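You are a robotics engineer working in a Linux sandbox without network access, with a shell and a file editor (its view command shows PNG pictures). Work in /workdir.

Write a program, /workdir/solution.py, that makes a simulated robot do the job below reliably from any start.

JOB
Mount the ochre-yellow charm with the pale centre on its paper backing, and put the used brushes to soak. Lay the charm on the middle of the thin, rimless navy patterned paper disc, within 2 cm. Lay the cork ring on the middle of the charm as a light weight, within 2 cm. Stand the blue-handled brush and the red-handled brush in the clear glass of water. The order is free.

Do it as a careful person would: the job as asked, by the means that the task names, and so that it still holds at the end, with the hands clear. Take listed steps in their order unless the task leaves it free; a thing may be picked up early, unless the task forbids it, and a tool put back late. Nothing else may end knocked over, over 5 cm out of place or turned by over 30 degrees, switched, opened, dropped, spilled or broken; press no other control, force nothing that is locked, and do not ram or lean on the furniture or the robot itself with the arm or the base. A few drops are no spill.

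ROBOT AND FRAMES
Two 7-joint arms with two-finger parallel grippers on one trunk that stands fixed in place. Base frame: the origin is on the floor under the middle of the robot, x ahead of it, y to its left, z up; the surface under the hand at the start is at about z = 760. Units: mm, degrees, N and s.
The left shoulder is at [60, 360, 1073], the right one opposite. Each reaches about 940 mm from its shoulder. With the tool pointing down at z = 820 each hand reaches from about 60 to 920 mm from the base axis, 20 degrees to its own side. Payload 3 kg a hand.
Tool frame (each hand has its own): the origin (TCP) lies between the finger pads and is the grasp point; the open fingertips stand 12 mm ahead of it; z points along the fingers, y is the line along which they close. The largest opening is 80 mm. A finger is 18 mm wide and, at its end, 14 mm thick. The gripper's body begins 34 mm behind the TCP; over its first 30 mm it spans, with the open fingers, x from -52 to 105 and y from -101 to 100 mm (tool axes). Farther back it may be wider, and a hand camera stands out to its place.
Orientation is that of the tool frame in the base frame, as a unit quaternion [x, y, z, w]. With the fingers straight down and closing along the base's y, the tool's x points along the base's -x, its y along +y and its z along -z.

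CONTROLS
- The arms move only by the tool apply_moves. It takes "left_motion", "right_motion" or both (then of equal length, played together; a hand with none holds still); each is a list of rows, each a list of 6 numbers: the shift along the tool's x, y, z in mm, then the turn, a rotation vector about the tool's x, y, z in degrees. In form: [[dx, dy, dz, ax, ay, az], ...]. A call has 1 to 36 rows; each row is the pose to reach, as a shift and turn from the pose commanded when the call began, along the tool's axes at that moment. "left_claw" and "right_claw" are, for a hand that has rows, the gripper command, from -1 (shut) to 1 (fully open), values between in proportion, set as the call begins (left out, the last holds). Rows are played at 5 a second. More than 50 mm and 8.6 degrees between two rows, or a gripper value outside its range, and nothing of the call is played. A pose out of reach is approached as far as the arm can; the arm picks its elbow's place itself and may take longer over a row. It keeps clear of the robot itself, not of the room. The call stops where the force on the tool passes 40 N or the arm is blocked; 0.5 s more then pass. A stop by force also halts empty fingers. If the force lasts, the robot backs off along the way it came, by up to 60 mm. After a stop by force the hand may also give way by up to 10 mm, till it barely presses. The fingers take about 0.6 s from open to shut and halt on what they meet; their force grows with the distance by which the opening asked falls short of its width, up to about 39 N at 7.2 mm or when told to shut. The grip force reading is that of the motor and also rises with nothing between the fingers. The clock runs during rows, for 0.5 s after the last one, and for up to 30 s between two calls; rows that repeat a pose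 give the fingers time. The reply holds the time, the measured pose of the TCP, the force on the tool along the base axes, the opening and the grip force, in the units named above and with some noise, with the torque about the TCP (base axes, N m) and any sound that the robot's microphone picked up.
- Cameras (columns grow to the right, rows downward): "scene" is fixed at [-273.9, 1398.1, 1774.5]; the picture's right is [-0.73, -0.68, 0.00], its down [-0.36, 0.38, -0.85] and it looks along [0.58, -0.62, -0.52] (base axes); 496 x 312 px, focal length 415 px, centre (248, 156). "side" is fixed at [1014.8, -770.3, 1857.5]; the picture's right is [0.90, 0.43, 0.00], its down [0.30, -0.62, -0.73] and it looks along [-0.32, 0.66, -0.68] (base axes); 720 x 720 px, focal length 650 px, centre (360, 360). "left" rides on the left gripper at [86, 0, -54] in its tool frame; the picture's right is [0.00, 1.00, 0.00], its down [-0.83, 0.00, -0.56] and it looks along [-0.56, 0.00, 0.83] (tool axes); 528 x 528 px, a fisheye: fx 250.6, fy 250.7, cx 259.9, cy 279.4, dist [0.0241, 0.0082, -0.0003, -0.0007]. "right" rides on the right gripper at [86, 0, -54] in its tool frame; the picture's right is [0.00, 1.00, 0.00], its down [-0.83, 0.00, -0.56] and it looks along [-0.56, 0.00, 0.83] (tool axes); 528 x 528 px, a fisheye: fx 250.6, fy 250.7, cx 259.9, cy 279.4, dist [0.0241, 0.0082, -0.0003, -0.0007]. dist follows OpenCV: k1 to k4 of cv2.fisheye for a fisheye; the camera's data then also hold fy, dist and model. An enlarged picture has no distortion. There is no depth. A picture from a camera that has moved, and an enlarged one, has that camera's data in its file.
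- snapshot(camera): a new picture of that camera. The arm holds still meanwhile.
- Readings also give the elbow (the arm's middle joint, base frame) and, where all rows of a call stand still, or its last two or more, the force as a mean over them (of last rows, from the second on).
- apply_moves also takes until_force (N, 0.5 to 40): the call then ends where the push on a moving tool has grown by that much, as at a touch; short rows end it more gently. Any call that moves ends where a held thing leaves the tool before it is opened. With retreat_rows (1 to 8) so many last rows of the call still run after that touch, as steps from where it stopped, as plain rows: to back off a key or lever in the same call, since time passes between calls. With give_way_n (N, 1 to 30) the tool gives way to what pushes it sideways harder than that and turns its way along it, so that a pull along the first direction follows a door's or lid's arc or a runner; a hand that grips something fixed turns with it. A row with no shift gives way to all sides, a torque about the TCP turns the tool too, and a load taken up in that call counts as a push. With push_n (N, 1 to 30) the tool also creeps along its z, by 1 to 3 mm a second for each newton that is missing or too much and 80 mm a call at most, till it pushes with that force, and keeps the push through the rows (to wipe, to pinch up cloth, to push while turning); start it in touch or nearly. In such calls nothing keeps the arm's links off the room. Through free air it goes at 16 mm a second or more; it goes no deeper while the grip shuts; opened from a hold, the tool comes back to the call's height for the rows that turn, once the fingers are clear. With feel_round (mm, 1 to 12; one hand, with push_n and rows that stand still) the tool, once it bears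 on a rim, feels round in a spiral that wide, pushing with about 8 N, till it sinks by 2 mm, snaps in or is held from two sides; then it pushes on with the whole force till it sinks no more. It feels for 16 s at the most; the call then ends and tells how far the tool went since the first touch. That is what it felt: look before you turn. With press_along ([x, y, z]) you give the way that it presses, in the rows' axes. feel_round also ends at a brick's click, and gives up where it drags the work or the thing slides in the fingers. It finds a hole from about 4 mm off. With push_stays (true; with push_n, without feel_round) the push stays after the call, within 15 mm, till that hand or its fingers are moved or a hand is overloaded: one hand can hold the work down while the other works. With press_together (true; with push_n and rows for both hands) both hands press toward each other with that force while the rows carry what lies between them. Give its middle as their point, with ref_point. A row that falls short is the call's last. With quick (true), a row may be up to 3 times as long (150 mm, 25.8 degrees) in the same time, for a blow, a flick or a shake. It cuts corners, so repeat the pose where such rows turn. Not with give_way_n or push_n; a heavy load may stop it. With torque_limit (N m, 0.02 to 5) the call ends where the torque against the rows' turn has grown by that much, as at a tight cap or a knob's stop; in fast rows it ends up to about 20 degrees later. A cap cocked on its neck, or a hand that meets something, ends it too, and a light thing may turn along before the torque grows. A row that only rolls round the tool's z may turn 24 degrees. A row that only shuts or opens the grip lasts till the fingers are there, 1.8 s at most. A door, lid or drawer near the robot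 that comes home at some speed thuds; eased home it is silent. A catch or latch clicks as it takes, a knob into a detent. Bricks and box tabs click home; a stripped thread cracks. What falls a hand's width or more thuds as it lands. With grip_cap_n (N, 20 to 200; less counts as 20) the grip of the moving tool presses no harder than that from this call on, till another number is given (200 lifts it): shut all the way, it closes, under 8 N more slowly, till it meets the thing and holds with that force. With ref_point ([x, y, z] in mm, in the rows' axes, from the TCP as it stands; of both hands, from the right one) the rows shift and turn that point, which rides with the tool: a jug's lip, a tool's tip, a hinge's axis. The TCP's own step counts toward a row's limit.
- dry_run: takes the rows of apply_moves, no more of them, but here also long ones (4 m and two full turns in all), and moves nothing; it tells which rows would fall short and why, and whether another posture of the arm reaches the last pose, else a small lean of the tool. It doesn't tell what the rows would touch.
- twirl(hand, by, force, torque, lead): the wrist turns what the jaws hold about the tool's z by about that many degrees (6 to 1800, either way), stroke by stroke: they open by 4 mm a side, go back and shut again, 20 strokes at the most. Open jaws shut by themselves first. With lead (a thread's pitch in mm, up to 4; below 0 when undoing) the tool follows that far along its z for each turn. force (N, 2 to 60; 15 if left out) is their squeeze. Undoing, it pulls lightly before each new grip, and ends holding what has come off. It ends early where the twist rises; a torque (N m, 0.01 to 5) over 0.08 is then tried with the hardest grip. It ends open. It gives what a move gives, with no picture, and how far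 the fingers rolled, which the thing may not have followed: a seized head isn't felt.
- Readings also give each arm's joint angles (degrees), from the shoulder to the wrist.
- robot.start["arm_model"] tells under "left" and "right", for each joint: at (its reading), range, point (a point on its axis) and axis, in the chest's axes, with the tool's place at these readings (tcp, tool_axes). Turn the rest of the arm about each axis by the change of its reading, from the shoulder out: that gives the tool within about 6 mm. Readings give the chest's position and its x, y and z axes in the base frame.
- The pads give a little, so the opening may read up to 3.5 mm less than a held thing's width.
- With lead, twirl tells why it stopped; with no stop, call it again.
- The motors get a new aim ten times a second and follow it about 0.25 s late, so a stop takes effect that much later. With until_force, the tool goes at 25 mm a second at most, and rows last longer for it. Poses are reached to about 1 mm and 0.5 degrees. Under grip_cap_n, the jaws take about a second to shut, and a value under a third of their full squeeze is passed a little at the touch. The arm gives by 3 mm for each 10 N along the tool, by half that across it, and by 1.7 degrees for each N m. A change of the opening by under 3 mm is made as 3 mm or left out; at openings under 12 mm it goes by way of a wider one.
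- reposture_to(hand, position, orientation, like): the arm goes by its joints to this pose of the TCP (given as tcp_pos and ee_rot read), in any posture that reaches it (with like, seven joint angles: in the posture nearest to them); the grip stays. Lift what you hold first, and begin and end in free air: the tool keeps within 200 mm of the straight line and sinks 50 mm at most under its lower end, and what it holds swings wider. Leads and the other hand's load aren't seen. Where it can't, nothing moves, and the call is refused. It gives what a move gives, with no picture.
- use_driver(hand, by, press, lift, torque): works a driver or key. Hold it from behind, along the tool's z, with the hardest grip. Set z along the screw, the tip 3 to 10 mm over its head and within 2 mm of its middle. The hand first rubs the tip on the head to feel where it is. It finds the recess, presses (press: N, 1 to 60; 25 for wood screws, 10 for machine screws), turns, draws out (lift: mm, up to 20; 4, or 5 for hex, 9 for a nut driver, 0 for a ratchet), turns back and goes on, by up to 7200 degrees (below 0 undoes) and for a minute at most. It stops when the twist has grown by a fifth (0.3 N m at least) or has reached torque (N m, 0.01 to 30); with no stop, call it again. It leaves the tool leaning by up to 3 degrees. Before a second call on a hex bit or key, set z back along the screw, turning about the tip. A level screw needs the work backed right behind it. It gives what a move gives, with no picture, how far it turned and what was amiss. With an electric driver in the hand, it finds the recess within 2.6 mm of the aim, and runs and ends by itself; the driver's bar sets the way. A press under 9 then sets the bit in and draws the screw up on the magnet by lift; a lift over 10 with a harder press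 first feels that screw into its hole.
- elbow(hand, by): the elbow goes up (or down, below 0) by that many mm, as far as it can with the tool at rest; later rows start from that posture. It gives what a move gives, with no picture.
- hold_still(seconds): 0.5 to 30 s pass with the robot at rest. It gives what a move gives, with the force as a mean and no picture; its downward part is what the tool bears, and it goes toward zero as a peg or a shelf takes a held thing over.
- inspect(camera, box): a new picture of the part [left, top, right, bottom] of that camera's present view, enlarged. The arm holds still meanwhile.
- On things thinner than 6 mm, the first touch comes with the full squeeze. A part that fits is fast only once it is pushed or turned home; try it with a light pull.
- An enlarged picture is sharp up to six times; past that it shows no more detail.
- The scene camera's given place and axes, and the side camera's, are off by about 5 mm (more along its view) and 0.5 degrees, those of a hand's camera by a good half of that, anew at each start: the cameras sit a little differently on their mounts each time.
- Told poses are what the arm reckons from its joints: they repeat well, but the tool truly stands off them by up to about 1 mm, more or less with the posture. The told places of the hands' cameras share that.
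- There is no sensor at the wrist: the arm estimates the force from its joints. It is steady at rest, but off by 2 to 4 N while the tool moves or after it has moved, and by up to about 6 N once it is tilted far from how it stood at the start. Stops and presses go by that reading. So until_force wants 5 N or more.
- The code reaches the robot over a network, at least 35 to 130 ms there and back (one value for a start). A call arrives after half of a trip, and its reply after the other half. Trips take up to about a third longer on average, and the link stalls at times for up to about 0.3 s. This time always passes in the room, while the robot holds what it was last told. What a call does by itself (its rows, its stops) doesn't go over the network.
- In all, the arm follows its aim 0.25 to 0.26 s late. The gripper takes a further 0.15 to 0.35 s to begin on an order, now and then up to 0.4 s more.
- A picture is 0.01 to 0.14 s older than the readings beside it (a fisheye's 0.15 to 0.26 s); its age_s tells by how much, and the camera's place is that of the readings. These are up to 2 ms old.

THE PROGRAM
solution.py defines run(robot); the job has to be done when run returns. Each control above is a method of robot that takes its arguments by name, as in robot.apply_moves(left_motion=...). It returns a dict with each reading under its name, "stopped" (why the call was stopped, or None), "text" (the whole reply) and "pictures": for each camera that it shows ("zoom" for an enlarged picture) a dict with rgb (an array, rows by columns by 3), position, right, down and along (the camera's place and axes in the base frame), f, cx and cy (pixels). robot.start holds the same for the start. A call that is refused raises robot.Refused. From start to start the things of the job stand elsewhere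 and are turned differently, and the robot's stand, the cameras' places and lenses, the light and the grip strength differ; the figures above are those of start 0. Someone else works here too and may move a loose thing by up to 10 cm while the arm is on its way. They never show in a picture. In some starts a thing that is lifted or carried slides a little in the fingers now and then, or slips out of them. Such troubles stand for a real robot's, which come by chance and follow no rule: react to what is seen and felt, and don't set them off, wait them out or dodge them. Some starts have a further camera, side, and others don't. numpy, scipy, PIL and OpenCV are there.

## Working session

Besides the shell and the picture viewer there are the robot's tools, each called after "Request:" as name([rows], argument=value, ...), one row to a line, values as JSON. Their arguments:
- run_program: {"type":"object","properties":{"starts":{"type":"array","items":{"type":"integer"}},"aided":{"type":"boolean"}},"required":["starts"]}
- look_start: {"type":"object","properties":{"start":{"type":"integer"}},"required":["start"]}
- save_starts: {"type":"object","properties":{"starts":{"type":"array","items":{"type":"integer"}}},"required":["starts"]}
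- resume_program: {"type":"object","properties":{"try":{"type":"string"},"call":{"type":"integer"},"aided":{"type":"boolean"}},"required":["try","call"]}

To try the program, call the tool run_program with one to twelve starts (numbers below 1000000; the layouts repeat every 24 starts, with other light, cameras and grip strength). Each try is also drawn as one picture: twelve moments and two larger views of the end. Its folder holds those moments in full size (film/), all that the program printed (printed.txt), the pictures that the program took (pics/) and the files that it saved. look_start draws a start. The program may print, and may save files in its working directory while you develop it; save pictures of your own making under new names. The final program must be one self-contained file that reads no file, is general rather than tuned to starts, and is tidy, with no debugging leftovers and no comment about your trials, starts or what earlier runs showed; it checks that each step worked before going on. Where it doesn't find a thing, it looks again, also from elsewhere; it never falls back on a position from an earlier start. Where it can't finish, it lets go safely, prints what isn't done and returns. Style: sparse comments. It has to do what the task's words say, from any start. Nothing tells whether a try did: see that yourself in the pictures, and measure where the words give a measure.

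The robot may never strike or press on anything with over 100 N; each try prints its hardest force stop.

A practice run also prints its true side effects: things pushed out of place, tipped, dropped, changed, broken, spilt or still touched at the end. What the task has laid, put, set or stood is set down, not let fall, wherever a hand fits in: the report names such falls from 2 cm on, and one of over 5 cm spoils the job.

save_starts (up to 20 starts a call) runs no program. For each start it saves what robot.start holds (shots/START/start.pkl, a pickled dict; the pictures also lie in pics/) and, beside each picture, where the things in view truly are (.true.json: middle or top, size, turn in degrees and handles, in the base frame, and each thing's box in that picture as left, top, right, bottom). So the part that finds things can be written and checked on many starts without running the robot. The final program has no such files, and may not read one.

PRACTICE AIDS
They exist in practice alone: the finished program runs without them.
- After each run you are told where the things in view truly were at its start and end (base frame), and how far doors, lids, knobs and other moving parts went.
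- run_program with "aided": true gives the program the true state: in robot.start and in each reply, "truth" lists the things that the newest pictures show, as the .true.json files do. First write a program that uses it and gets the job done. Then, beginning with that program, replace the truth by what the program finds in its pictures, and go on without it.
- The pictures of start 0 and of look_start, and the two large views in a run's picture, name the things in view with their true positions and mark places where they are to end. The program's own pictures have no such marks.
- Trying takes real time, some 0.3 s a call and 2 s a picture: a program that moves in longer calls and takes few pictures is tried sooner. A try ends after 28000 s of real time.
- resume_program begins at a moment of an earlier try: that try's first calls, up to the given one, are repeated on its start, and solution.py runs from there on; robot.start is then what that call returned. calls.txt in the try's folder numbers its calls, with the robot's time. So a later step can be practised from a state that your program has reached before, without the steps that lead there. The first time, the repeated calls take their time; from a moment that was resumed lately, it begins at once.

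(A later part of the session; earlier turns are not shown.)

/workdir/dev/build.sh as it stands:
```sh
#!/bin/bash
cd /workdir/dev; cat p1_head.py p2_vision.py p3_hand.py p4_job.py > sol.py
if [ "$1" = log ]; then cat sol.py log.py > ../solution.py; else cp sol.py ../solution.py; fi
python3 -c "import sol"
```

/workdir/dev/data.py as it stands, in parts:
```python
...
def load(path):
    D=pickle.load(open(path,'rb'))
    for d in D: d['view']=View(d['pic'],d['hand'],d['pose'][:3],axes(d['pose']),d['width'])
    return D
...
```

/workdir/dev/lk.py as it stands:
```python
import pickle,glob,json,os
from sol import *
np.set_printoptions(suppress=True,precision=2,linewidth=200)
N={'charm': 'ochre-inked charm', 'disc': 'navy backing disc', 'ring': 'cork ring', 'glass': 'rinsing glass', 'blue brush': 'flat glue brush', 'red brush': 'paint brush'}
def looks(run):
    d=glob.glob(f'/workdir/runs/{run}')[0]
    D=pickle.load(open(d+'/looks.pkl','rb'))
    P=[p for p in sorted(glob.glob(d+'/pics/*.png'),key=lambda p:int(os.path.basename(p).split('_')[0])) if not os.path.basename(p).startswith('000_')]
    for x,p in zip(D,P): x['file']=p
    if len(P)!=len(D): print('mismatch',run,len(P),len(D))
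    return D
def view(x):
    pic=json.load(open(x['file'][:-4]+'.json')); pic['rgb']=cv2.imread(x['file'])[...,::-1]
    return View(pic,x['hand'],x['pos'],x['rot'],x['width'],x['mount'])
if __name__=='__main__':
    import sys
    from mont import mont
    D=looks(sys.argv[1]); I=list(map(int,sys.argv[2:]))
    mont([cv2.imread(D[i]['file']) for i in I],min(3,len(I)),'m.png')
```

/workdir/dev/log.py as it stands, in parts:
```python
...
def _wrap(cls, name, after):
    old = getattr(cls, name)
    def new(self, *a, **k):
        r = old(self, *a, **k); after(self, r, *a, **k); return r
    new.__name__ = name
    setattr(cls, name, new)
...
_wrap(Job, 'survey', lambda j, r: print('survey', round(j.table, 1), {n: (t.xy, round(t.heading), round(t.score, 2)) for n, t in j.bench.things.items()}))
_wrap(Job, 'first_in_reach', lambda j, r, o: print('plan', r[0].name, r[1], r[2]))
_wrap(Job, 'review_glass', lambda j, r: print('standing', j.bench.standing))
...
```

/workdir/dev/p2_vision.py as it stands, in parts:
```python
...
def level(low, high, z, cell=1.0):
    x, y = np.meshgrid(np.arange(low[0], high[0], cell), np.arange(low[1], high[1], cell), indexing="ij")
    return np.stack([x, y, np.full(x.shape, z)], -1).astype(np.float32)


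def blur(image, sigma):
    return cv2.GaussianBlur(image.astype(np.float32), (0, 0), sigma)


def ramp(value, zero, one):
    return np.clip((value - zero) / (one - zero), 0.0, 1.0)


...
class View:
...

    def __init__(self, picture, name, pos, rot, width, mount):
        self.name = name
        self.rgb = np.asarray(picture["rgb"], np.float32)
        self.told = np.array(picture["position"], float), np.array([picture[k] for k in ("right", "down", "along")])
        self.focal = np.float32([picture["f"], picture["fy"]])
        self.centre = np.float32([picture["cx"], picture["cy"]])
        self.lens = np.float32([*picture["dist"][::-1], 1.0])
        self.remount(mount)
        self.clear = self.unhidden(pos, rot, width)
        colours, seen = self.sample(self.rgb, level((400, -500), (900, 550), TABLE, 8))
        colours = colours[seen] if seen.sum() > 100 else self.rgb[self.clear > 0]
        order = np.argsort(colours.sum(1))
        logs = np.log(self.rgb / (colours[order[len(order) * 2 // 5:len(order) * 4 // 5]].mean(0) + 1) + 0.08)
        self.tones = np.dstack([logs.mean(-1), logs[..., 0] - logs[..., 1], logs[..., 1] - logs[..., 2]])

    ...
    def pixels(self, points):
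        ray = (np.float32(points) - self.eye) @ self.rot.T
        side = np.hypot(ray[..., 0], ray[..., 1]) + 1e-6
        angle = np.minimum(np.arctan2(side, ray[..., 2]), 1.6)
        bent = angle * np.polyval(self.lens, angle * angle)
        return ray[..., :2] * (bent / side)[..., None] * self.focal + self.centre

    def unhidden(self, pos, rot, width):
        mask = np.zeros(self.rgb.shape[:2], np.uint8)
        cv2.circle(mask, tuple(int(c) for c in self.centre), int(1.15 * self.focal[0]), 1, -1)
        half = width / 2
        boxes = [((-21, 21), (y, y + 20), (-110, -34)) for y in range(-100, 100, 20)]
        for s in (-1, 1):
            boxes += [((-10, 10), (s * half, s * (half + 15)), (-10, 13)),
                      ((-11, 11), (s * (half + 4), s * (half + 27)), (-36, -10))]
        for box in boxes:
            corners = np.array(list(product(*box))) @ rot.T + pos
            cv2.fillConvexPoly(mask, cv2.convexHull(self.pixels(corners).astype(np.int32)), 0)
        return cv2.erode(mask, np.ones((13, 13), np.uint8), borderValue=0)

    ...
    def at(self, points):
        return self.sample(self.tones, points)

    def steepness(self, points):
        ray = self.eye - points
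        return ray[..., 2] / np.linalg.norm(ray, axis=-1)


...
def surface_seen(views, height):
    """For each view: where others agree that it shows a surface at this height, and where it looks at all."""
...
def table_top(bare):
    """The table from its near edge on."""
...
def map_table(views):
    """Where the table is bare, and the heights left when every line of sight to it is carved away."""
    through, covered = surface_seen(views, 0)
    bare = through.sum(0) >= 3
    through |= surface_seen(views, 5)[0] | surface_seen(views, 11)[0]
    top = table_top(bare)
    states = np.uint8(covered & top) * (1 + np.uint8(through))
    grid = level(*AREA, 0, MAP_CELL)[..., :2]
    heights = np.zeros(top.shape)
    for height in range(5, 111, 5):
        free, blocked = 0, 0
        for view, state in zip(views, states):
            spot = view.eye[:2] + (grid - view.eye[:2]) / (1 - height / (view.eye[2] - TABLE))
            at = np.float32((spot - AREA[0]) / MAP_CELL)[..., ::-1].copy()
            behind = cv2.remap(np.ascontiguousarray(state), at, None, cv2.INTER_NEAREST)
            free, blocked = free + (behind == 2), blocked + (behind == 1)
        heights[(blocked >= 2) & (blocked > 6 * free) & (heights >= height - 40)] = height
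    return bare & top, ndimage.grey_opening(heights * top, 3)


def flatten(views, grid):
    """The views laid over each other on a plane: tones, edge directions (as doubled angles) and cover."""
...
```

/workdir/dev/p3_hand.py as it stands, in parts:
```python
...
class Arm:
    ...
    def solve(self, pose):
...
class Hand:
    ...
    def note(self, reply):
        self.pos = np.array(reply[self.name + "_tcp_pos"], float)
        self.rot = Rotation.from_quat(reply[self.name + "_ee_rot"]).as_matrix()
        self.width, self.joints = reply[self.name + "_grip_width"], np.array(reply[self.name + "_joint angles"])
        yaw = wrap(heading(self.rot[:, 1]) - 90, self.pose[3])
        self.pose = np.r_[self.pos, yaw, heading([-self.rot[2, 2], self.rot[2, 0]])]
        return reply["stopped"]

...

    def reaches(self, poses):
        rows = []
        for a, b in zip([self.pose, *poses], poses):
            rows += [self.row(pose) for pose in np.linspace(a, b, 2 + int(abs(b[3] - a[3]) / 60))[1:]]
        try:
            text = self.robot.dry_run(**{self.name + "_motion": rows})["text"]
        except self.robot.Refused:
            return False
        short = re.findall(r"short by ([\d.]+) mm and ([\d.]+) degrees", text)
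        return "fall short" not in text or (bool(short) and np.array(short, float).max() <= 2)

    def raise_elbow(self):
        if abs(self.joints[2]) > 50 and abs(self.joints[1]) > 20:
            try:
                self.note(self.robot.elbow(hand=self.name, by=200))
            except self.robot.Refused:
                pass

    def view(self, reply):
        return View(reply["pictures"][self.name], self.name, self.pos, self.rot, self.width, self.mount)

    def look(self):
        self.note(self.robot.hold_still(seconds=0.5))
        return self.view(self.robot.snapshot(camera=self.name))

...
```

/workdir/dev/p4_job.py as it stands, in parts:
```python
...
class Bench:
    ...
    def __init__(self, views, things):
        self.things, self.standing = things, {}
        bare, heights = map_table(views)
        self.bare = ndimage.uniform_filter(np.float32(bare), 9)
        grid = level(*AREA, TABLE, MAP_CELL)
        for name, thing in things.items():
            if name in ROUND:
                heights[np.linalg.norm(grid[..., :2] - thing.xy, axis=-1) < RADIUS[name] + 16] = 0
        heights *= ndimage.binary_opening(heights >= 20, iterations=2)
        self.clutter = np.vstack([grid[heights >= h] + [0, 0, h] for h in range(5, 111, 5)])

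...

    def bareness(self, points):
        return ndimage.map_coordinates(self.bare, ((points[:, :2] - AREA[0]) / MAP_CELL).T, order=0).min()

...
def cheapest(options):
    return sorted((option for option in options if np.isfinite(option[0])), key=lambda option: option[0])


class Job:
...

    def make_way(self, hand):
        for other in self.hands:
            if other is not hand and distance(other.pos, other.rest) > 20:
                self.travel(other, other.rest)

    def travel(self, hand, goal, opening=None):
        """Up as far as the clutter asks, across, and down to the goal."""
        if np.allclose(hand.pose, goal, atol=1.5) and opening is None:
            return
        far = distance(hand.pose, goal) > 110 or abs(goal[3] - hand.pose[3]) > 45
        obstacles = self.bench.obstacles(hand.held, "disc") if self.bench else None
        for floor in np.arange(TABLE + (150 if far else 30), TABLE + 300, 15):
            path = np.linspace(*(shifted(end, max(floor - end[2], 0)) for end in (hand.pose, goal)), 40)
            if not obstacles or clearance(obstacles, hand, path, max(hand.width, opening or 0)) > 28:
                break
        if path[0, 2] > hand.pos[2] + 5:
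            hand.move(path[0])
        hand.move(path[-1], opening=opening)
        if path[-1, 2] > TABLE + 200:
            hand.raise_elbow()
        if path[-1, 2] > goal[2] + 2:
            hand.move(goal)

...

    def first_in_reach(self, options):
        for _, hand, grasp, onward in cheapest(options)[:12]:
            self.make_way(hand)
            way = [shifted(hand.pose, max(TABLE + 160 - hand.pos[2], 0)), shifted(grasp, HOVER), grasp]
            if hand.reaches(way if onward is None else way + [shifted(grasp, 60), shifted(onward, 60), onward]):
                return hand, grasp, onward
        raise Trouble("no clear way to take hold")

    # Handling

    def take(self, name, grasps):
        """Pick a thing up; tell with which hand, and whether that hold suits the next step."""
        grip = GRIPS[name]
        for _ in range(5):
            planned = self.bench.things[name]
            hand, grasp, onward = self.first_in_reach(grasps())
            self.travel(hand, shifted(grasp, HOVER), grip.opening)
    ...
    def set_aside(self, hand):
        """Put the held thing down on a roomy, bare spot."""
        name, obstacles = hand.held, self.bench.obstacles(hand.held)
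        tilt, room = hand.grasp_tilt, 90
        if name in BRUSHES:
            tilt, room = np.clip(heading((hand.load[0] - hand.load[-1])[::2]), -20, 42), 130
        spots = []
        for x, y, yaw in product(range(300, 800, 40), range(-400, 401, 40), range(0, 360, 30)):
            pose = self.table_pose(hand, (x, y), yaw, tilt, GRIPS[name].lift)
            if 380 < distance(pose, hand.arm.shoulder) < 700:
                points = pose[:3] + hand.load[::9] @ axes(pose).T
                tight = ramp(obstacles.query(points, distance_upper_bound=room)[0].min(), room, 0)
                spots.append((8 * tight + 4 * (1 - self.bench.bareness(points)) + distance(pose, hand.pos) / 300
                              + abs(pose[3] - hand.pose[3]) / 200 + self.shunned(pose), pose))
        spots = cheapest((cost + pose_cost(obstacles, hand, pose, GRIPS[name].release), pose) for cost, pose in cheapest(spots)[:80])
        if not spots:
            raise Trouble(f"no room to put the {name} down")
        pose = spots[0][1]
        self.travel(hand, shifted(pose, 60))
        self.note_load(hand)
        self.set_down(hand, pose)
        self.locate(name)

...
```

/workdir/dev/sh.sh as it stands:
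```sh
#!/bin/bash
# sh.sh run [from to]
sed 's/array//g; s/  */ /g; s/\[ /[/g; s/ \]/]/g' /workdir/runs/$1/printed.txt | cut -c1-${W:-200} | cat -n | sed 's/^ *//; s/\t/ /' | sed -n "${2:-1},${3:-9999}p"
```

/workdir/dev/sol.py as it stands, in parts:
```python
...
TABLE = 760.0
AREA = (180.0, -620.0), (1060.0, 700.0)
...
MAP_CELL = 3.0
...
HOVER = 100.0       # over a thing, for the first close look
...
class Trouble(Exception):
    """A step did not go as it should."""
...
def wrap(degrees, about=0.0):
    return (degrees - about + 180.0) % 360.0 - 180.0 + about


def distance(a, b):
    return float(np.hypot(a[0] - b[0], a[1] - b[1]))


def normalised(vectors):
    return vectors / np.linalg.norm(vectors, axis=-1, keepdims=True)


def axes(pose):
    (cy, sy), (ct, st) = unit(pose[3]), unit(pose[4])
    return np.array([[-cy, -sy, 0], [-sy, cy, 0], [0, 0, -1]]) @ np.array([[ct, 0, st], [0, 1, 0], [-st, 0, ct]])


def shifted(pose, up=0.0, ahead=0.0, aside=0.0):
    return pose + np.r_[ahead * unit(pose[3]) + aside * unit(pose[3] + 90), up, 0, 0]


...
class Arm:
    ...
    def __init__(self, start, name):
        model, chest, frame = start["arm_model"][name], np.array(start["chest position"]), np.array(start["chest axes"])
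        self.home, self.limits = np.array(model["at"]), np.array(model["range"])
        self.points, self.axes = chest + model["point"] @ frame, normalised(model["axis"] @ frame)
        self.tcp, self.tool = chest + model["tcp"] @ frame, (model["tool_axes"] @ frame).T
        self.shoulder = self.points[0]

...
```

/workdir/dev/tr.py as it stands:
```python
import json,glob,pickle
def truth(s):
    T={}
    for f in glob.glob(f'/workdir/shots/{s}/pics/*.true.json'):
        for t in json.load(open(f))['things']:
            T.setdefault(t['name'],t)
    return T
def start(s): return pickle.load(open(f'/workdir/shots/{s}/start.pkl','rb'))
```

```bash
cd /workdir && W=150 dev/sh.sh 009_start14 | grep -v ' dry ' | sed 's/err \[[^]]*\] //' | sed -n '52,262p' | grep -v 'look [0-9]* *$'; tail -30 runs/009_start14/printed.txt | cut -c1-200 | grep -v '^   *[0-9]' | tail -6
```

```text
52  grip 52 51.6
53  67 left [766.8 53.9 815.5 -79.9 0.2] w 51.6 [12 62 19 62 -20 60 -48] 
54  68 left [713.9 34.7 880. -79.9 20.] w 51.6 [23 56 13 60 -26 80 -40] 
56  spot disc None true [766.0, 55.0, 761.0] yaw -49.0 tilt 0
57  spot charm (([768.5, 53.1]), 261, 0.0, 0.93) true [766.0, 45.0, 764.0] yaw 172.0 tilt 0
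58  71 left [713.5 35. 910. -79.8 19.9] w 51.6 [23 54 13 59 -26 83 -41] 
59  73 left [400. 560. 1080. 20. 20.] w 51.6 [-15 -15 -12 130 -6 84 -6] 
69 plan left [402.9 228.5 774.9 -40. 25.] [768.5 53.1 785.4 -120. 25.]
70  84 left [402.9 228.5 910. -40. 25.] w 79.7 [11 -1 13 145 -8 61 -11] 
71  85 left [402.9 228.5 874.9 -40. 25.] w 79.7 [11 4 13 145 -9 56 -10] 
73  spot ring (([403.1, 228.8]), 0, 0.0, 0.91) true [402.0, 229.0, 766.0] yaw 132.0 tilt 0
74  88 left [403.1 228.8 814.9 -40. 25.] w 79.7 [11 13 12 145 -13 47 -6] 
76  spot ring (([402.9, 228.7]), 0, 0.0, 0.92) true [402.0, 229.0, 766.0] yaw 132.0 tilt 0
77  91 left [403.1 228.8 780.9 -40. 25.] w 79.7 [12 19 10 144 -16 43 -4] 
78  92 left [403.1 228.8 762.9 -40. 25.] w 79.7 [12 20 10 144 -16 42 -3] STOP
79  touch None -0.0
80  93 left [403.1 228.8 777.4 -40. 25.] w 79.7 [12 19 10 144 -16 42 -4] 
81  grip 0 58.6
82  96 left [403.1 228.8 809.9 -40. 25.] w 58.6 [11 14 11 145 -14 47 -6] 
83  97 left [403.4 229.6 910. -40.3 25.1] w 58.6 [11 -2 13 144 -7 61 -11] 
84  99 left [738. 16.7 910. -130. 25.] w 58.6 [20 49 17 73 -43 63 -78] 
85  100 left [738. 16.7 830.4 -130. 25.] w 58.6 [21 56 15 72 -45 58 -74] 
86  look 18 ring true [738.0, 17.0, 819.0] yaw 41.0 tilt 0
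87  spot charm (([767.6, 52.5]), 261, 0.0, 0.94) true [766.0, 45.0, 764.0] yaw 172.0 tilt 0
88  spot disc (([719.3, -8.4]), 0, 0.0, 0.8) true [766.0, 55.0, 761.0] yaw -49.0 tilt 0
89 lay: the charm has left the middle of its disc
90  103 left [737.6 16.5 910. -130.1 24.6] w 58.6 [20 48 17 73 -42 63 -78] 
91  104 left [740. 200. 910. -120. 25.] w 58.3 [7 35 13 94 -41 53 -76] 
92  105 left [740. 200. 837.4 -120. 25.] w 58.3 [9 43 10 93 -45 48 -72] 
93  106 left [740. 200. 783.4 -120. 25.] w 58.3 [8 49 10 91 -48 45 -69] 
94  107 left [740. 200. 765.4 -120. 25.] w 58.3 [8 49 10 91 -48 45 -69] STOP
95  108 left [740. 200. 765.4 -120. 25.] w 58.3 [8 49 10 91 -48 44 -68] STOP
96  touch ring 6.9
97  grip 74 74.4
98  111 left [738.9 199. 824.3 -119.9 24.9] w 74.4 [8 44 12 93 -46 47 -71] 
99  112 left [767.3 127.6 960. -119.9 20.] w 74.4 [10 42 18 76 -36 65 -81] 
101  spot ring (([740.8, 199.8]), 0, 0.0, 0.87) true [741.0, 201.0, 771.0] yaw 50.0 tilt 11
102 plan left [767.6 52.5 773.1 -80. 0.] [719.3 -8.4 775.1 -80. 0.]
103  116 left [767.6 52.5 873.1 -80. 0.] w 56.4 [12 57 19 63 -18 63 -49] 
105  spot charm (([768.5, 52.9]), 261, 0.0, 0.94) true [766.0, 45.0, 764.0] yaw 172.0 tilt 0
106  119 left [768.5 52.9 813.1 -80. 0.] w 56.4 [13 62 18 61 -18 59 -49] 
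108  spot charm (([768.6, 52.4]), 261, 0.0, 0.93) true [766.0, 45.0, 764.0] yaw 172.0 tilt 0
109  122 left [768.5 52.9 779.1 -80. 0.] w 56.4 [13 66 17 60 -19 57 -49] 
110  123 left [768.5 52.9 761.1 -80. 0.] w 56.4 [13 67 17 59 -19 57 -49] STOP
111  touch None 0.2
112  124 left [768.5 52.9 774.8 -80. 0.] w 56.4 [14 67 17 59 -19 57 -49] 
113  grip 0 36.5
114  127 left [768.5 52.9 808.3 -80. 0.] w 36.5 [13 62 18 62 -18 58 -49] 
115  128 left [723.6 -33. 820.1 -80. 0.] w 36.5 [20 61 18 62 -18 59 -42] 
116  look 22 charm true [723.0, -40.0, 810.0] yaw 171.0 tilt 0
117  spot disc (([767.4, 54.5]), 0, 0.0, 0.85) true [766.0, 55.0, 761.0] yaw -50.0 tilt 0
118  131 left [771.8 29.9 820.1 -80. 0.] w 36.5 [16 65 17 54 -18 63 -49] 
119  look 23 charm true [771.0, 23.0, 810.0] yaw 171.0 tilt 0
120  spot disc (([766.6, 54.1]), 0, 0.0, 0.8) true [766.0, 55.0, 761.0] yaw -50.0 tilt 0
121  134 left [766.6 54.1 820.1 -80. 0.] w 36.5 [12 61 18 63 -18 59 -49] 
122  135 left [766.6 54.1 781.1 -80. 0.] w 36.5 [14 65 16 61 -18 57 -49] 
123  136 left [766.6 54.1 763.1 -80. 0.] w 36.5 [14 66 16 60 -18 56 -49] STOP
124  touch charm -0.2
125  grip 52 51.6
126  139 left [766.7 53.9 814.7 -79.8 0.2] w 51.6 [13 61 17 63 -18 59 -49] 
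127  140 left [714.2 35.4 880. -79.8 20.] w 51.6 [24 56 11 60 -24 80 -41] 
129  spot disc None true [766.0, 55.0, 761.0] yaw -50.0 tilt 0
130  spot charm (([768.2, 54.4]), 261, 0.0, 0.92) true [765.0, 47.0, 764.0] yaw 171.0 tilt 0
131 plan left [740.8 199.8 773.1 -50. 0.] [768.2 54.4 783.6 -50. 0.]
132  144 left [714.4 35.9 910. -80.1 19.9] w 51.6 [24 54 11 59 -24 82 -42] 
133  145 left [740.8 199.8 910. -50. 0.] w 79.4 [4 37 12 90 -9 54 -32] 
134  146 left [740.8 199.8 873.1 -50. 0.] w 79.4 [4 40 11 90 -9 50 -32] 
136  spot ring (([743.8, 198.1]), 0, 0.0, 0.79) true [741.0, 201.0, 771.0] yaw 50.0 tilt 11
137  149 left [743.8 198.1 873.1 -50. 0.] w 79.4 [4 41 11 89 -9 51 -31] 
138  150 left [743.8 198.1 813.1 -50. 0.] w 79.4 [5 47 10 89 -10 46 -31] 
140  spot ring (([744.4, 199.1]), 0, 0.0, 0.57) true [741.0, 201.0, 771.0] yaw 50.0 tilt 11
141  153 left [743.8 198.1 779.1 -50. 0.] w 79.4 [6 50 9 88 -11 42 -31] 
142  154 left [743.8 198.1 761.1 -50. 0.] w 79.4 [5 51 10 88 -11 42 -31] STOP
143  touch None -0.5
144  155 left [743.8 198.1 775.1 -50. 0.] w 79.4 [5 51 10 87 -11 43 -31] 
145  grip 0 58.8
146 !! 158 ['stopped in row 7 (left hand): the held thing left the tool; the commanded pose is now the measured one']
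147  158 left [743.8 198.1 807.6 -50. 0.] w 48.7 [5 47 10 88 -10 45 -30] STOP
148 lay: the ring slipped out of the fingers
149  grip 74 73.7
150  161 left [743.7 198.6 830. -49.8 0.4] w 73.7 [5 45 10 89 -10 47 -31] 
151  162 left [745.2 215.6 960. -49.8 20.] w 73.7 [11 46 6 64 -15 88 -31] 
153  spot ring (([740.1, 189.4]), 0, 0.0, 0.89) true [739.0, 191.0, 771.0] yaw 56.0 tilt 9
154 plan left [740.1 189.4 773.1 -50. 0.] [768.2 54.4 783.6 -50. 0.]
155  166 left [740.1 189.4 873.1 -50. 0.] w 79.7 [5 40 11 90 -9 50 -31] 
157  spot ring (([741.3, 189.1]), 0, 0.0, 0.85) true [739.0, 191.0, 771.0] yaw 56.0 tilt 9
158  169 left [741.3 189.1 873.1 -50. 0.] w 79.7 [5 41 11 90 -9 51 -31] 
159  170 left [741.3 189.1 813.1 -50. 0.] w 79.7 [6 47 10 88 -10 46 -31] 
161  spot ring (([742.7, 187.4]), 0, 0.0, 0.67) true [739.0, 191.0, 771.0] yaw 56.0 tilt 9
162  173 left [741.3 189.1 779.1 -50. 0.] w 79.7 [6 50 9 88 -10 43 -30] 
163  174 left [741.3 189.1 761.1 -50. 0.] w 79.7 [6 51 9 87 -10 43 -30] STOP
164  touch None -0.1
165  175 left [741.3 189.1 775.5 -50. 0.] w 79.7 [7 51 9 88 -11 42 -30] 
166  grip 0 59.3
167  178 left [741.3 189.1 808. -50. 0.] w 59.3 [6 47 10 89 -10 45 -30] 
168  179 left [741.1 188.8 910. -50.1 0.] w 59.3 [5 37 11 89 -8 54 -31] 
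169  180 left [772.5 29.8 910. -80. 0.] w 59.3 [16 58 16 54 -14 70 -50] 
170  181 left [772.5 29.8 828.6 -80. 0.] w 59.3 [17 64 15 54 -15 63 -50] 
171  look 30 ring true [772.0, 32.0, 824.0] yaw 25.0 tilt 9
172  spot charm (([767.5, 54.4]), 264, 0.0, 0.93) true [765.0, 47.0, 764.0] yaw 172.0 tilt 0
173  spot disc None true [766.0, 55.0, 761.0] yaw -49.0 tilt 0
174  184 left [767.5 54.4 828.6 -80. 0.] w 59.3 [14 60 15 63 -15 59 -50] 
175  185 left [767.5 54.4 789.6 -80. 0.] w 59.3 [15 64 14 60 -15 58 -51] 
176  186 left [767.5 54.4 771.6 -80. 0.] w 59.3 [15 65 14 60 -16 56 -50] STOP
177  touch ring -3.7
178  grip 74 74.2
179  189 left [768.2 54.5 819.9 -80. -0.2] w 74.2 [14 60 15 63 -15 58 -50] 
180  190 left [713.4 33.8 880. -80. 20.] w 74.2 [26 56 9 58 -22 80 -42] 
182  spot disc None true [766.0, 55.0, 761.0] yaw -49.0 tilt 0
183  spot charm None true [766.0, 47.0, 765.0] yaw 172.0 tilt 4
184  spot ring (([769.9, 59.2]), 0, 8.0, 0.9) true [769.0, 60.0, 774.0] yaw 26.0 tilt 4
185  193 left [713.7 32.9 910. -79.8 20.1] w 74.2 [26 54 9 58 -22 82 -42] 
186  195 left [400. 560. 1080. 20. 20.] w 74.2 [-11 -15 -17 130 -6 84 -4] 
187 plan right [707.6 -49.1 774.5 -8.1 -15.] None
188  198 right [707.6 -49.1 910. -8.1 -15.] w 25.7 [16 36 13 96 -25 39 52] 
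189  199 right [707.6 -49.1 874.5 -8.1 -15.] w 25.7 [17 39 11 96 -27 35 53] 
191  spot blue brush (([738.2, -52.9]), 172, 0.0, 0.97) true [737.0, -53.0, 764.0] yaw 172.0 tilt 0
192  202 right [708.5 -48.7 814.5 -8.1 -15.] w 25.7 [17 45 10 94 -30 32 56] 
194  spot blue brush (([739.8, -53.1]), 172, 0.0, 0.97) true [737.0, -53.0, 764.0] yaw 172.0 tilt 0
195  205 right [708.5 -48.7 780.5 -8.1 -15.] w 25.7 [18 49 8 93 -31 28 58] 
196  206 right [708.5 -48.7 762.5 -8.1 -15.] w 25.7 [19 50 8 92 -31 28 58] STOP
197  touch None -0.1
198  207 right [708.5 -48.7 775. -8.1 -15.] w 25.7 [19 50 8 92 -31 28 58] 
199  grip 0 7.4
200  210 right [708.5 -48.7 809.4 -8.1 -15.] w 7.4 [18 46 10 94 -29 31 56] 
201  211 right [708.7 -48.8 910. -8.6 -14.6] w 7.4 [16 36 13 96 -25 40 52] 
202  213 right [540. -40. 910. 150. -15.2] w 7.4 [-29 43 65 114 -30 57 -99] 
203  214 right [540. -40. 835.1 150. -15.2] w 7.4 [-23 49 57 114 -35 51 -98] 
204  215 right [540. -40. 781.1 150. -15.2] w 7.4 [-19 54 51 112 -39 46 -97] 
205  216 right [540. -40. 763.1 150. -15.2] w 7.4 [-18 54 50 112 -39 46 -98] STOP
206  touch blue brush -0.3
207  grip 22 22.3
208  219 right [540.2 -40.1 814.8 150.3 -15.1] w 22.3 [-21 50 54 113 -36 49 -98] 
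209  220 right [439.7 -51.2 960. 150.3 20.] w 22.3 [-30 -8 73 142 -20 37 -92] 
211  spot blue brush (([514.7, -25.7]), -30, 0.0, 0.98) true [515.0, -26.0, 764.0] yaw -30.0 tilt 0
212 plan right [488.6 -10.7 775. 150.1 30.] [415.6 -189.2 887.2 180. -38.]
213  224 right [488.6 -10.7 875. 150.1 30.] w 26.4 [-6 29 53 126 -73 54 -53] 
215  spot blue brush (([514.6, -25.4]), -30, 0.0, 0.99) true [515.0, -26.0, 764.0] yaw -30.0 tilt 0
216  227 right [488.6 -10.5 815. 150.1 30.] w 26.4 [-2 37 47 124 -82 54 -46] 
218  spot blue brush (([514.5, -25.5]), -30, 0.0, 0.99) true [515.0, -26.0, 764.0] yaw -30.0 tilt 0
219  230 right [488.6 -10.5 781. 150.1 30.] w 26.4 [1 42 44 122 -86 54 -43] 
220  231 right [488.6 -10.5 763. 150.1 30.] w 26.4 [2 42 43 122 -86 54 -43] STOP
221  touch None 0.3
222  232 right [488.6 -10.5 775.9 150.1 30.] w 26.4 [1 42 44 122 -86 54 -43] 
223  grip 0 5.8
224  235 right [488.6 -10.5 810.3 150.1 30.] w 5.8 [0 37 46 124 -82 54 -46] 
225  look 37 blue brush true [515.0, -26.0, 800.0] yaw -30.0 tilt 1
226  gauge 1.6 [97.8 0. 67.7] 29.9 -0.8
227  238 right [488.8 -10.9 910. 149.9 30.1] w 5.8 [-9 24 56 127 -67 54 -57] 
228  239 right [419.2 -129.2 1001.7 180. -12.] w 5.8 [-72 36 107 137 -29 68 -125] 
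229  elbow [-129.7, 10.2, 160.5, 138.6, 3.2, 61.4, -150.4]
230  look 38 blue brush true [435.0, -129.0, 974.0] yaw 0.0 tilt 41
231  spot glass (([446.3, -189.4]), 0, 0.0, 0.83) true [447.0, -189.0, 803.0] yaw -136.0 tilt 0
232  243 right [419.2 -189.2 986.7 180. -38.1] w 5.8 [-120 -4 139 127 14 88 -167] 
233  look 39 blue brush true [420.0, -189.0, 955.0] yaw 0.0 tilt 67
234  gauge 0.0 [97.8 0. 67.7] 29.9 1.2
235  246 right [419.2 -189.4 981.7 180. -38.1] w 5.8 [-119 -5 138 127 14 87 -168] 
236  247 right [419.2 -189.4 887.7 180. -38.1] w 5.8 [-118 -17 138 130 22 76 -176] 
237  248 right [419.2 -189.4 869.7 180. -38.1] w 5.8 [-118 -18 138 130 23 75 -177] STOP
238  touch blue brush -0.9
239  grip 22 21.6
240  251 right [446.8 -189.8 916.2 179.7 -38.2] w 21.6 [-119 -18 136 124 22 82 -176] 
241  252 right [411.5 -244.2 1000. 179.9 20.] w 21.6 [-126 41 140 165 -53 40 -123] 
242  elbow [-147.2, 34.9, 163.1, 167.6, -31.9, 30.5, -137.0]
244  256 right [396.6 -129.2 1000. 179.7 20.] w 21.6 [-120 27 154 159 -41 36 -112] 
245  elbow [-119.9, 26.7, 154.4, 158.9, -41.3, 35.4, -112.6]
247  spot glass (([447.7, -188.]), 0, 0.0, 0.78) true [447.0, -189.0, 803.0] yaw -136.0 tilt 0
248 standing {'blue brush': (([472.7, -183. , 768.]), ([369.5, -186.8, 915.5]))}
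249  261 right [400. -560. 1080. -20. 20.] w 21.6 [-141 31 121 129 -23 90 13] 
250  elbow [-163.3, 19.7, 138.5, 130.0, -13.5, 85.8, 2.4]
263 soak: no clear way to take hold
276 soak: no clear way to take hold
289 soak: no clear way to take hold
302 soak: no clear way to take hold
315 soak: no clear way to take hold
328 soak: no clear way to take hold
341 soak: no clear way to take hold
342  348 left [743.8 103.7 910. 20. 20.] w 74.2 [15 57 4 52 9 87 36] 
343  349 left [743.8 103.7 880. 20. 20.] w 74.2 [15 59 4 53 9 84 36] 
345  spot disc None true [766.0, 55.0, 761.0] yaw -49.0 tilt 0
346  spot charm None true [766.0, 47.0, 765.0] yaw 172.0 tilt 4
347  spot ring (([770.1, 59.5]), 0, 8.0, 0.86) true [769.0, 60.0, 774.0] yaw 26.0 tilt 4
348  352 left [743.9 103.7 910. 19.9 19.9] w 74.2 [16 58 4 50 8 88 36] 
349  354 left [400. 560. 1080. 20. 20.] w 74.2 [-12 -15 -16 130 -6 84 -5] 
350 Not done: red brush
351 cpu 112
352  .
  spot disc None true [766.0, 55.0, 761.0] yaw -49.0 tilt 0
  spot charm None true [766.0, 47.0, 765.0] yaw 172.0 tilt 4
  spot ring (array([770.1,  59.5]), 0, 8.0, 0.86) true [769.0, 60.0, 774.0] yaw 26.0 tilt 4
Not done: red brush
cpu 112
                                                                                                                                                                                                        
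```

```bash
cd /workdir/dev && cat > t11.py <<'E'
from lk import *
from tr import start
print(start(0)['arm_model']['right']['range'])
outs=[]
for run in ('009_start14','009_start11'):
    D=looks(run); V=[view(d) for d in D[:12]]
    grid=level(*AREA,TABLE,1.5)
    t=flatten(V,grid)[0]
    l,r,y=np.moveaxis(t,-1,0); g=l-(r-y)/3; im=np.uint8(np.clip(np.exp(np.dstack([g+r,g,g-y]))*150,0,255))[::2,::2]
    def agree(height):
        grid = level(*AREA, TABLE + height, MAP_CELL / 2)
        S=0;Q=0;n=0
        for v in V:
            tones, seen = v.at(grid); w=(seen&(v.steepness(grid)>0.5))
            d=(blur(tones, 0.8) - blur(tones, 3))*w[...,None]
            S=S+d; Q=Q+(d**2).sum(-1); n=n+w
        return (blur(((S**2).sum(-1)-Q)/np.maximum(n-1,1),4)/(blur(Q,4)+1e-6))[::2,::2]
    a0,a5=agree(0),agree(6)
    th,cov=surface_seen(V,0)
    G=lambda x: np.uint8(np.clip(x,0,1)*255)[...,None].repeat(3,-1)
    outs.append(np.hstack([x[::-1,::-1] for x in (im,G(th.sum(0)/np.maximum(cov.sum(0),1)),G(a0),G(0.5+a0-a5))]))
cv2.imwrite('m.png',np.vstack(outs)[...,::-1])
E
python3 t11.py
```

```text
[[-164.0, 164.0], [-99.0, 99.0], [-164.0, 164.0], [6.0, 174.0], [-164.0, 164.0], [-33.0, 179.0], [-209.0, 119.0]]
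```

View /workdir/dev/m.png

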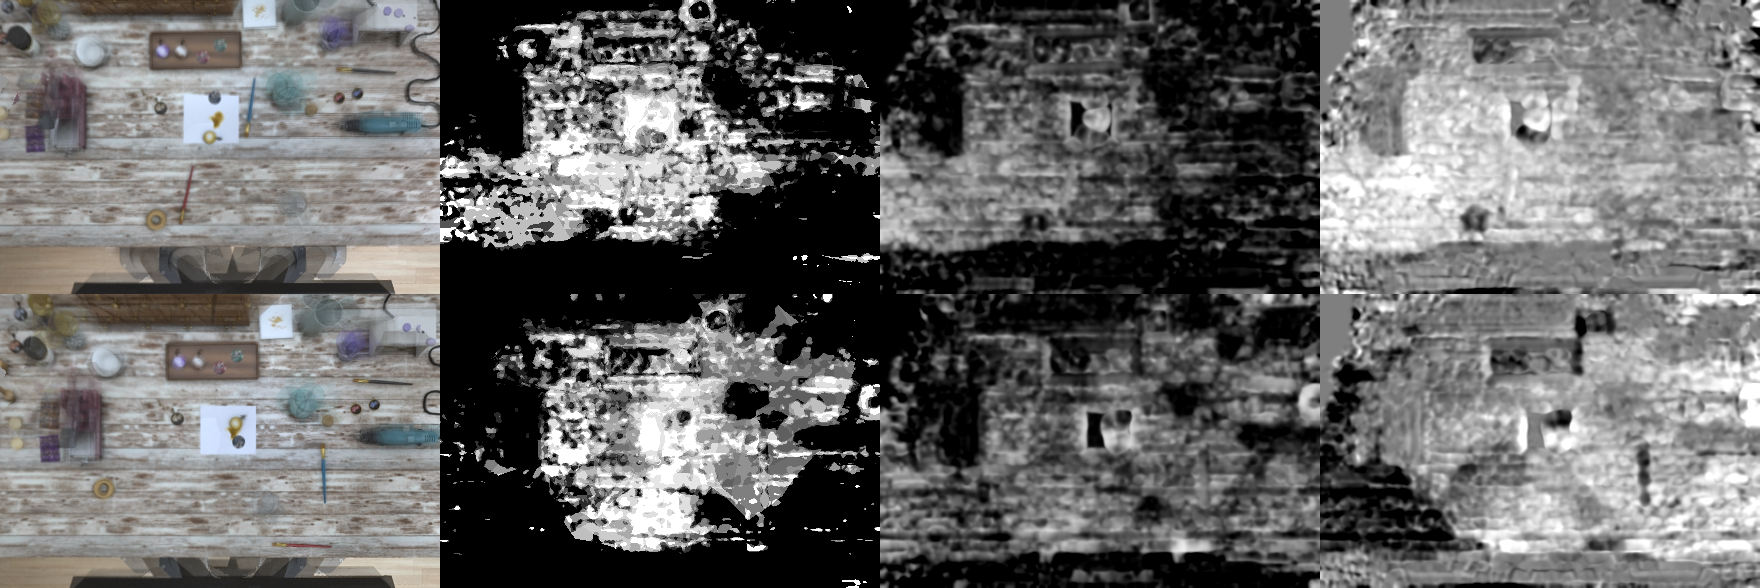

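```bash
cd /workdir/dev && python3 - <<'E'
s=open('lk.py').read()
s=s.replace("    if len(P)!=len(D)","    M={x['hand']:x['mount'] for x in D}\n    if os.path.exists(d+'/mounts.pkl'): M=pickle.load(open(d+'/mounts.pkl','rb'))\n    for x in D: x['mount']=M[x['hand']]\n    if len(P)!=len(D)")
open('lk.py','w').write(s)
s=open('log.py').read()
s=s.replace("_wrap(Job, 'first_in_reach'","_wrap(Job, 'survey', lambda j, r: pickle.dump({h.name: h.mount for h in j.hands}, open('mounts.pkl', 'wb')))\n_wrap(Job, 'first_in_reach'")
open('log.py','w').write(s)
E
python3 t11.py
```

```text
[[-164.0, 164.0], [-99.0, 99.0], [-164.0, 164.0], [6.0, 174.0], [-164.0, 164.0], [-33.0, 179.0], [-209.0, 119.0]]
```

View /workdir/dev/m.png

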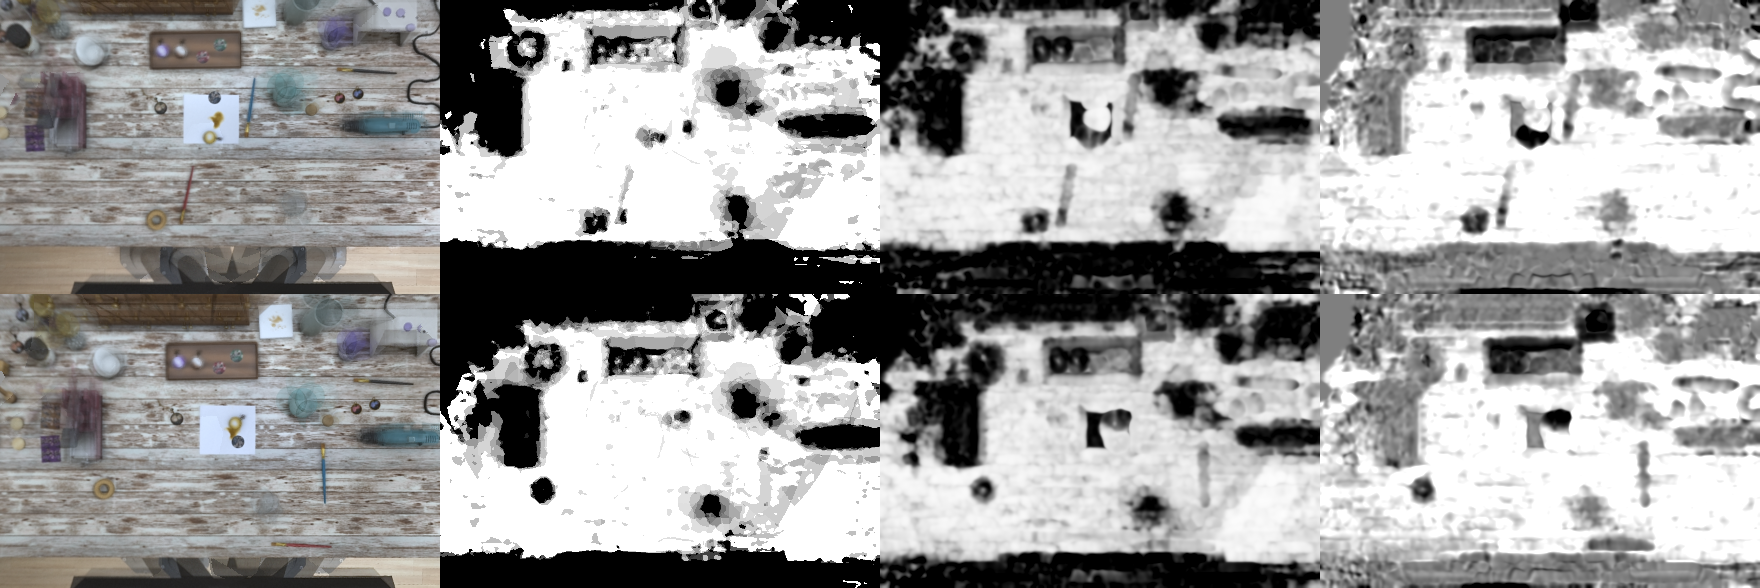

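```bash
cd /workdir/dev && python3 - <<'E'
s=open('p2_vision.py').read()
s=s.replace("def __init__(self, picture, name, pos, rot, width, mount):","def __init__(self, picture, name, pos, rot, width, mount, load=None):")
s=s.replace("self.clear = self.unhidden(pos, rot, width)","self.clear = self.unhidden(pos, rot, width, load)")
s=s.replace("def unhidden(self, pos, rot, width):","def unhidden(self, pos, rot, width, load):")
s=s.replace("""        for box in boxes:
            corners = np.array(list(product(*box))) @ rot.T + pos
            cv2.fillConvexPoly(mask, cv2.convexHull(self.pixels(corners).astype(np.int32)), 0)
""","""        for part in [np.array(list(product(*box))) for box in boxes] + ([] if load is None else [load]):
            cv2.fillConvexPoly(mask, cv2.convexHull(self.pixels(pos + part @ rot.T).astype(np.int32)), 0)
""")
s=s.replace('''    """Where the table is bare, and the heights left when every line of sight to it is carved away."""
    through, covered = surface_seen(views, 0)
    bare = through.sum(0) >= 3
    through |= surface_seen(views, 5)[0] | surface_seen(views, 11)[0]
    top = table_top(bare)
''','''    """Where the table is bare, and the heights left when every line of sight to it is carved away."""
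    through, covered = surface_seen(views, 0)
    top = table_top(through.sum(0) >= 3)
    light = blur(flatten(views, level(*AREA, TABLE, MAP_CELL))[0][..., 0], 1.7)
    bare = (blur(through.sum(0) / np.maximum(covered.sum(0), 3), 1.5) > 0.6) & (light > -0.6)
    through |= surface_seen(views, 5)[0] | surface_seen(views, 11)[0]
''')
s=s.replace("return bare & top, ndimage","return bare, ndimage")
open('p2_vision.py','w').write(s)

s=open('p3_hand.py').read()
s=s.replace("self.rot, self.width, self.mount)","self.rot, self.width, self.mount, self.load)")
old=s[s.index("    def reaches(self"):s.index("    def view(self")]
new='''    def reaches(self, poses):
        rows = [np.zeros(6)]
        for a, b in zip([self.pose, *poses], poses):
            for pose in np.linspace(a, b, 2 + int(abs(b[3] - a[3]) / 30))[1:]:
                row = np.array(self.row(pose))
                long_way = np.r_[row[:3], row[3:] - 360 * normalised(row[3:] + 1e-9)]
                rows.append(min(row, long_way, key=lambda r: np.linalg.norm(r - rows[-1])))
        try:
            text = self.robot.dry_run(**{self.name + "_motion": np.array(rows[1:]).tolist()})["text"]
        except self.robot.Refused:
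            return False
        short = re.findall(r"short by ([\\d.]+) mm and ([\\d.]+) degrees", text)
        return "fall short" not in text or (bool(short) and np.array(short, float).max() <= 2)

    def twisted(self):
        return abs(self.joints[2]) > 60

    def unwind(self):
        """Take up the resting pose with the elbow up; the hand has to be high and empty."""
        self.note(self.robot.reposture_to(hand=self.name, position=self.rest[:3].tolist(), like=self.arm.solve(self.rest).tolist(),
                                          orientation=Rotation.from_matrix(axes(self.rest)).as_quat().tolist()))
        self.pose[3] = wrap(self.pose[3], self.rest[3])

'''
s=s.replace(old,new)
open('p3_hand.py','w').write(s)

s=open('p4_job.py').read()
s=s.replace("self.bare = ndimage.uniform_filter(np.float32(bare), 9)","self.bare = ndimage.distance_transform_edt(bare) * MAP_CELL")
s=s.replace("    def bareness(self, points):","    def bare_round(self, points):")
s=s.replace("4 * (1 - self.bench.bareness(points))","8 * ramp(self.bench.bare_round(points), 35, 0)")
s=s.replace("""        if path[-1, 2] > TABLE + 200:
            hand.raise_elbow()
""","")
old=s[s.index("    def make_way"):s.index("    def travel")]
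new='''    def park(self, hand):
        if distance(hand.pos, hand.rest) > 20:
            self.travel(hand, hand.rest)
        if hand.twisted():
            hand.unwind()

    def make_way(self, hand):
        for other in self.hands:
            if other is not hand or (hand.twisted() and not hand.held and hand.pos[2] > TABLE + 150):
                self.park(other)

'''
s=s.replace(old,new)
old=s[s.index("    def first_in_reach"):s.index("    # Handling")]
new='''    def first_in_reach(self, options):
        refused = set()
        for _, hand, grasp, onward in cheapest(options):
            kind = hand.name, round(grasp[3] / 25), grasp[4], onward is None
            if kind in refused or len(refused) > 30:
                continue
            self.make_way(hand)
            way = [shifted(hand.pose, max(TABLE + 150 - hand.pos[2], 0)), shifted(grasp, HOVER), grasp]
            if hand.reaches(way if onward is None else way + [shifted(grasp, HOVER), shifted(onward, HOVER), onward]):
                return hand, grasp, onward
            refused.add(kind)
        raise Trouble("no clear way to take hold")

'''
s=s.replace(old,new)
open('p4_job.py','w').write(s)
s=open('lk.py').read().replace("x['mount'])\nif","x['mount'],x['load'])\nif"); open('lk.py','w').write(s)
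E
./build.sh log; cat > t11.py <<'E'
from lk import *
import sys
outs=[]
for run in sys.argv[1:]:
    D=looks(run); V=[view(d) for d in D[:12]]
    t=flatten(V,level(*AREA,TABLE,3))[0]
    l,r,y=np.moveaxis(t,-1,0); g=l-(r-y)/3; im=np.uint8(np.clip(np.exp(np.dstack([g+r,g,g-y]))*150,0,255))
    bare,H=map_table(V)
    im2=im.copy(); im2[~bare]=0.5*im2[~bare]+[127,0,0]
    outs.append(im2[::-1,::-1])
cv2.imwrite('m.png',np.hstack(outs)[...,::-1])
E
python3 t11.py 009_start14 009_start11 009_start9 008_start0; W=330 ./sh.sh 009_start22 | grep -A60 -m1 standing | grep -v 'look' | sed 's/err \[[^]]*\] //' | cut -c1-150 | head -40
```

```text
183 standing {'blue brush': (([718.5, -404.9, 768.]), ([717.6, -302.1, 915.7]))}
184  dry right hand would fall short: row 5, 6, 7 (row 5: joint 2, 7 at its end (1 is at the shoulder); short by 1.0 mm and 8.0 degrees; another postu
185  dry right hand would fall short: row 5, 6, 7, 8 (row 5: joint 2, 7 at its end (1 is at the shoulder); short by 1.0 mm and 9.0 degrees; another po
186  dry right hand would fall short: row 5, 6, 7, 8 (row 5: joint 2, 7 at its end (1 is at the shoulder); short by 2.0 mm and 12.0 degrees; another p
187  dry right hand would fall short: row 5, 6, 7 (row 5: joint 2, 7 at its end (1 is at the shoulder); short by 1.0 mm and 5.0 degrees; another postu
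188  dry right hand would fall short: row 5, 6, 7, 8 (row 5: joint 2, 7 at its end (1 is at the shoulder); short by 2.0 mm and 13.0 degrees; another p
189 plan right [609.3 -210.4 774.8 -82.1 30.] [700.5 -353.1 887.1 90. -38.]
190  199 right [609.3 -210.4 910. -82.1 30.] w 26.2 [-6 18 16 122 36 46 64] 
191  200 right [609.3 -210.4 874.8 -82.1 30.] w 26.2 [-6 22 16 122 37 43 62] 
193  spot red brush (([610.8, -181.3]), 88, 0.0, 0.99) true [610.0, -179.0, 764.0] yaw 88.0 tilt 0
194  203 right [609.8 -211.2 814.8 -82.1 30.] w 26.2 [-6 30 16 120 39 37 57] 
196  spot red brush (([611.1, -180.3]), 88, 0.0, 1.0) true [610.0, -179.0, 764.0] yaw 88.0 tilt 0
197  206 right [609.8 -211.2 780.8 -82.1 30.] w 26.2 [-6 35 16 119 40 33 55] 
198  207 right [609.8 -211.2 762.8 -82.1 30.] w 26.2 [-5 36 16 118 40 34 55] STOP
199  touch None 0.1
200  208 right [609.8 -211.2 775.5 -82.1 30.] w 26.2 [-6 36 16 119 40 33 54] 
201  grip 0 5.7
202  211 right [609.8 -211.2 809.9 -82.1 30.] w 5.7 [-5 31 16 120 39 36 57] 
204  gauge 1.2 [98.7 -0. 69.] 29.8 -0.8
205  214 right [609.6 -210.7 910. -82. 30.] w 5.7 [-5 18 15 122 37 46 63] 
206  216 right [760.5 -357. 1003.2 90. -12.] w 5.7 [-26 34 30 85 -5 65 -88] 
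208  spot glass (([714.8, -377.]), 0, 0.0, 0.81) true [716.0, -378.0, 803.0] yaw 160.0 tilt 0
209  219 right [700.5 -357. 988.2 90. -38.2] w 5.7 [-45 31 42 101 20 61 -108] 
211  gauge 0.5 [98.5 0. 69.4] 30.0 1.1
212  222 right [701.8 -354.5 983.4 90. -38.2] w 5.7 [-44 32 42 101 20 61 -107] 
213  223 right [701.8 -354.5 889.4 90. -38.2] w 5.7 [-41 40 38 103 18 52 -111] 
214  224 right [701.8 -354.5 871.4 90. -38.2] w 5.7 [-41 41 38 103 18 51 -111] STOP
215  touch red brush -0.7
216  grip 22 21.6
217  227 right [701.6 -382.8 918.3 90.2 -38.1] w 21.6 [-44 38 39 101 18 56 -111] 
218  228 right [654.6 -327.3 1000. 90.2 20.] w 21.6 [-15 16 25 110 -30 62 -65] 
220  231 right [774.8 -327. 1000. 90. 20.] w 21.6 [-8 37 22 78 -34 74 -68] 
222  spot glass (([717.9, -378.7]), 0, 0.0, 0.78) true [716.0, -378.0, 803.0] yaw 160.0 tilt 0
223 standing {'blue brush': (([717.9, -403.7, 768.]), ([717.9, -300.4, 915.4])), 'red brush': (([702.9, -398.7, 768.]), ([712.1, -305. , 921.4]))}
224  235 right [400. -560. 1080. -20. 20.] w 21.6 [-34 -14 5 131 -2 84 -9] 
225  236 left [666.3 364.1 910. 20.2 20.] w 79.9 [-5 32 3 96 5 72 16] 
226  237 left [666.3 364.1 880. 20.2 20.] w 79.9 [-5 34 3 97 5 68 16] 
228  spot disc None true [840.0, 12.0, 760.0] yaw 22.0 tilt 0
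229  spot charm None true [848.0, 15.0, 764.0] yaw -63.0 tilt 0
230  spot ring (([619.5, 346.9]), 0, 0.0, 0.89) true [619.0, 345.0, 766.0] yaw 78.0 tilt 0
```

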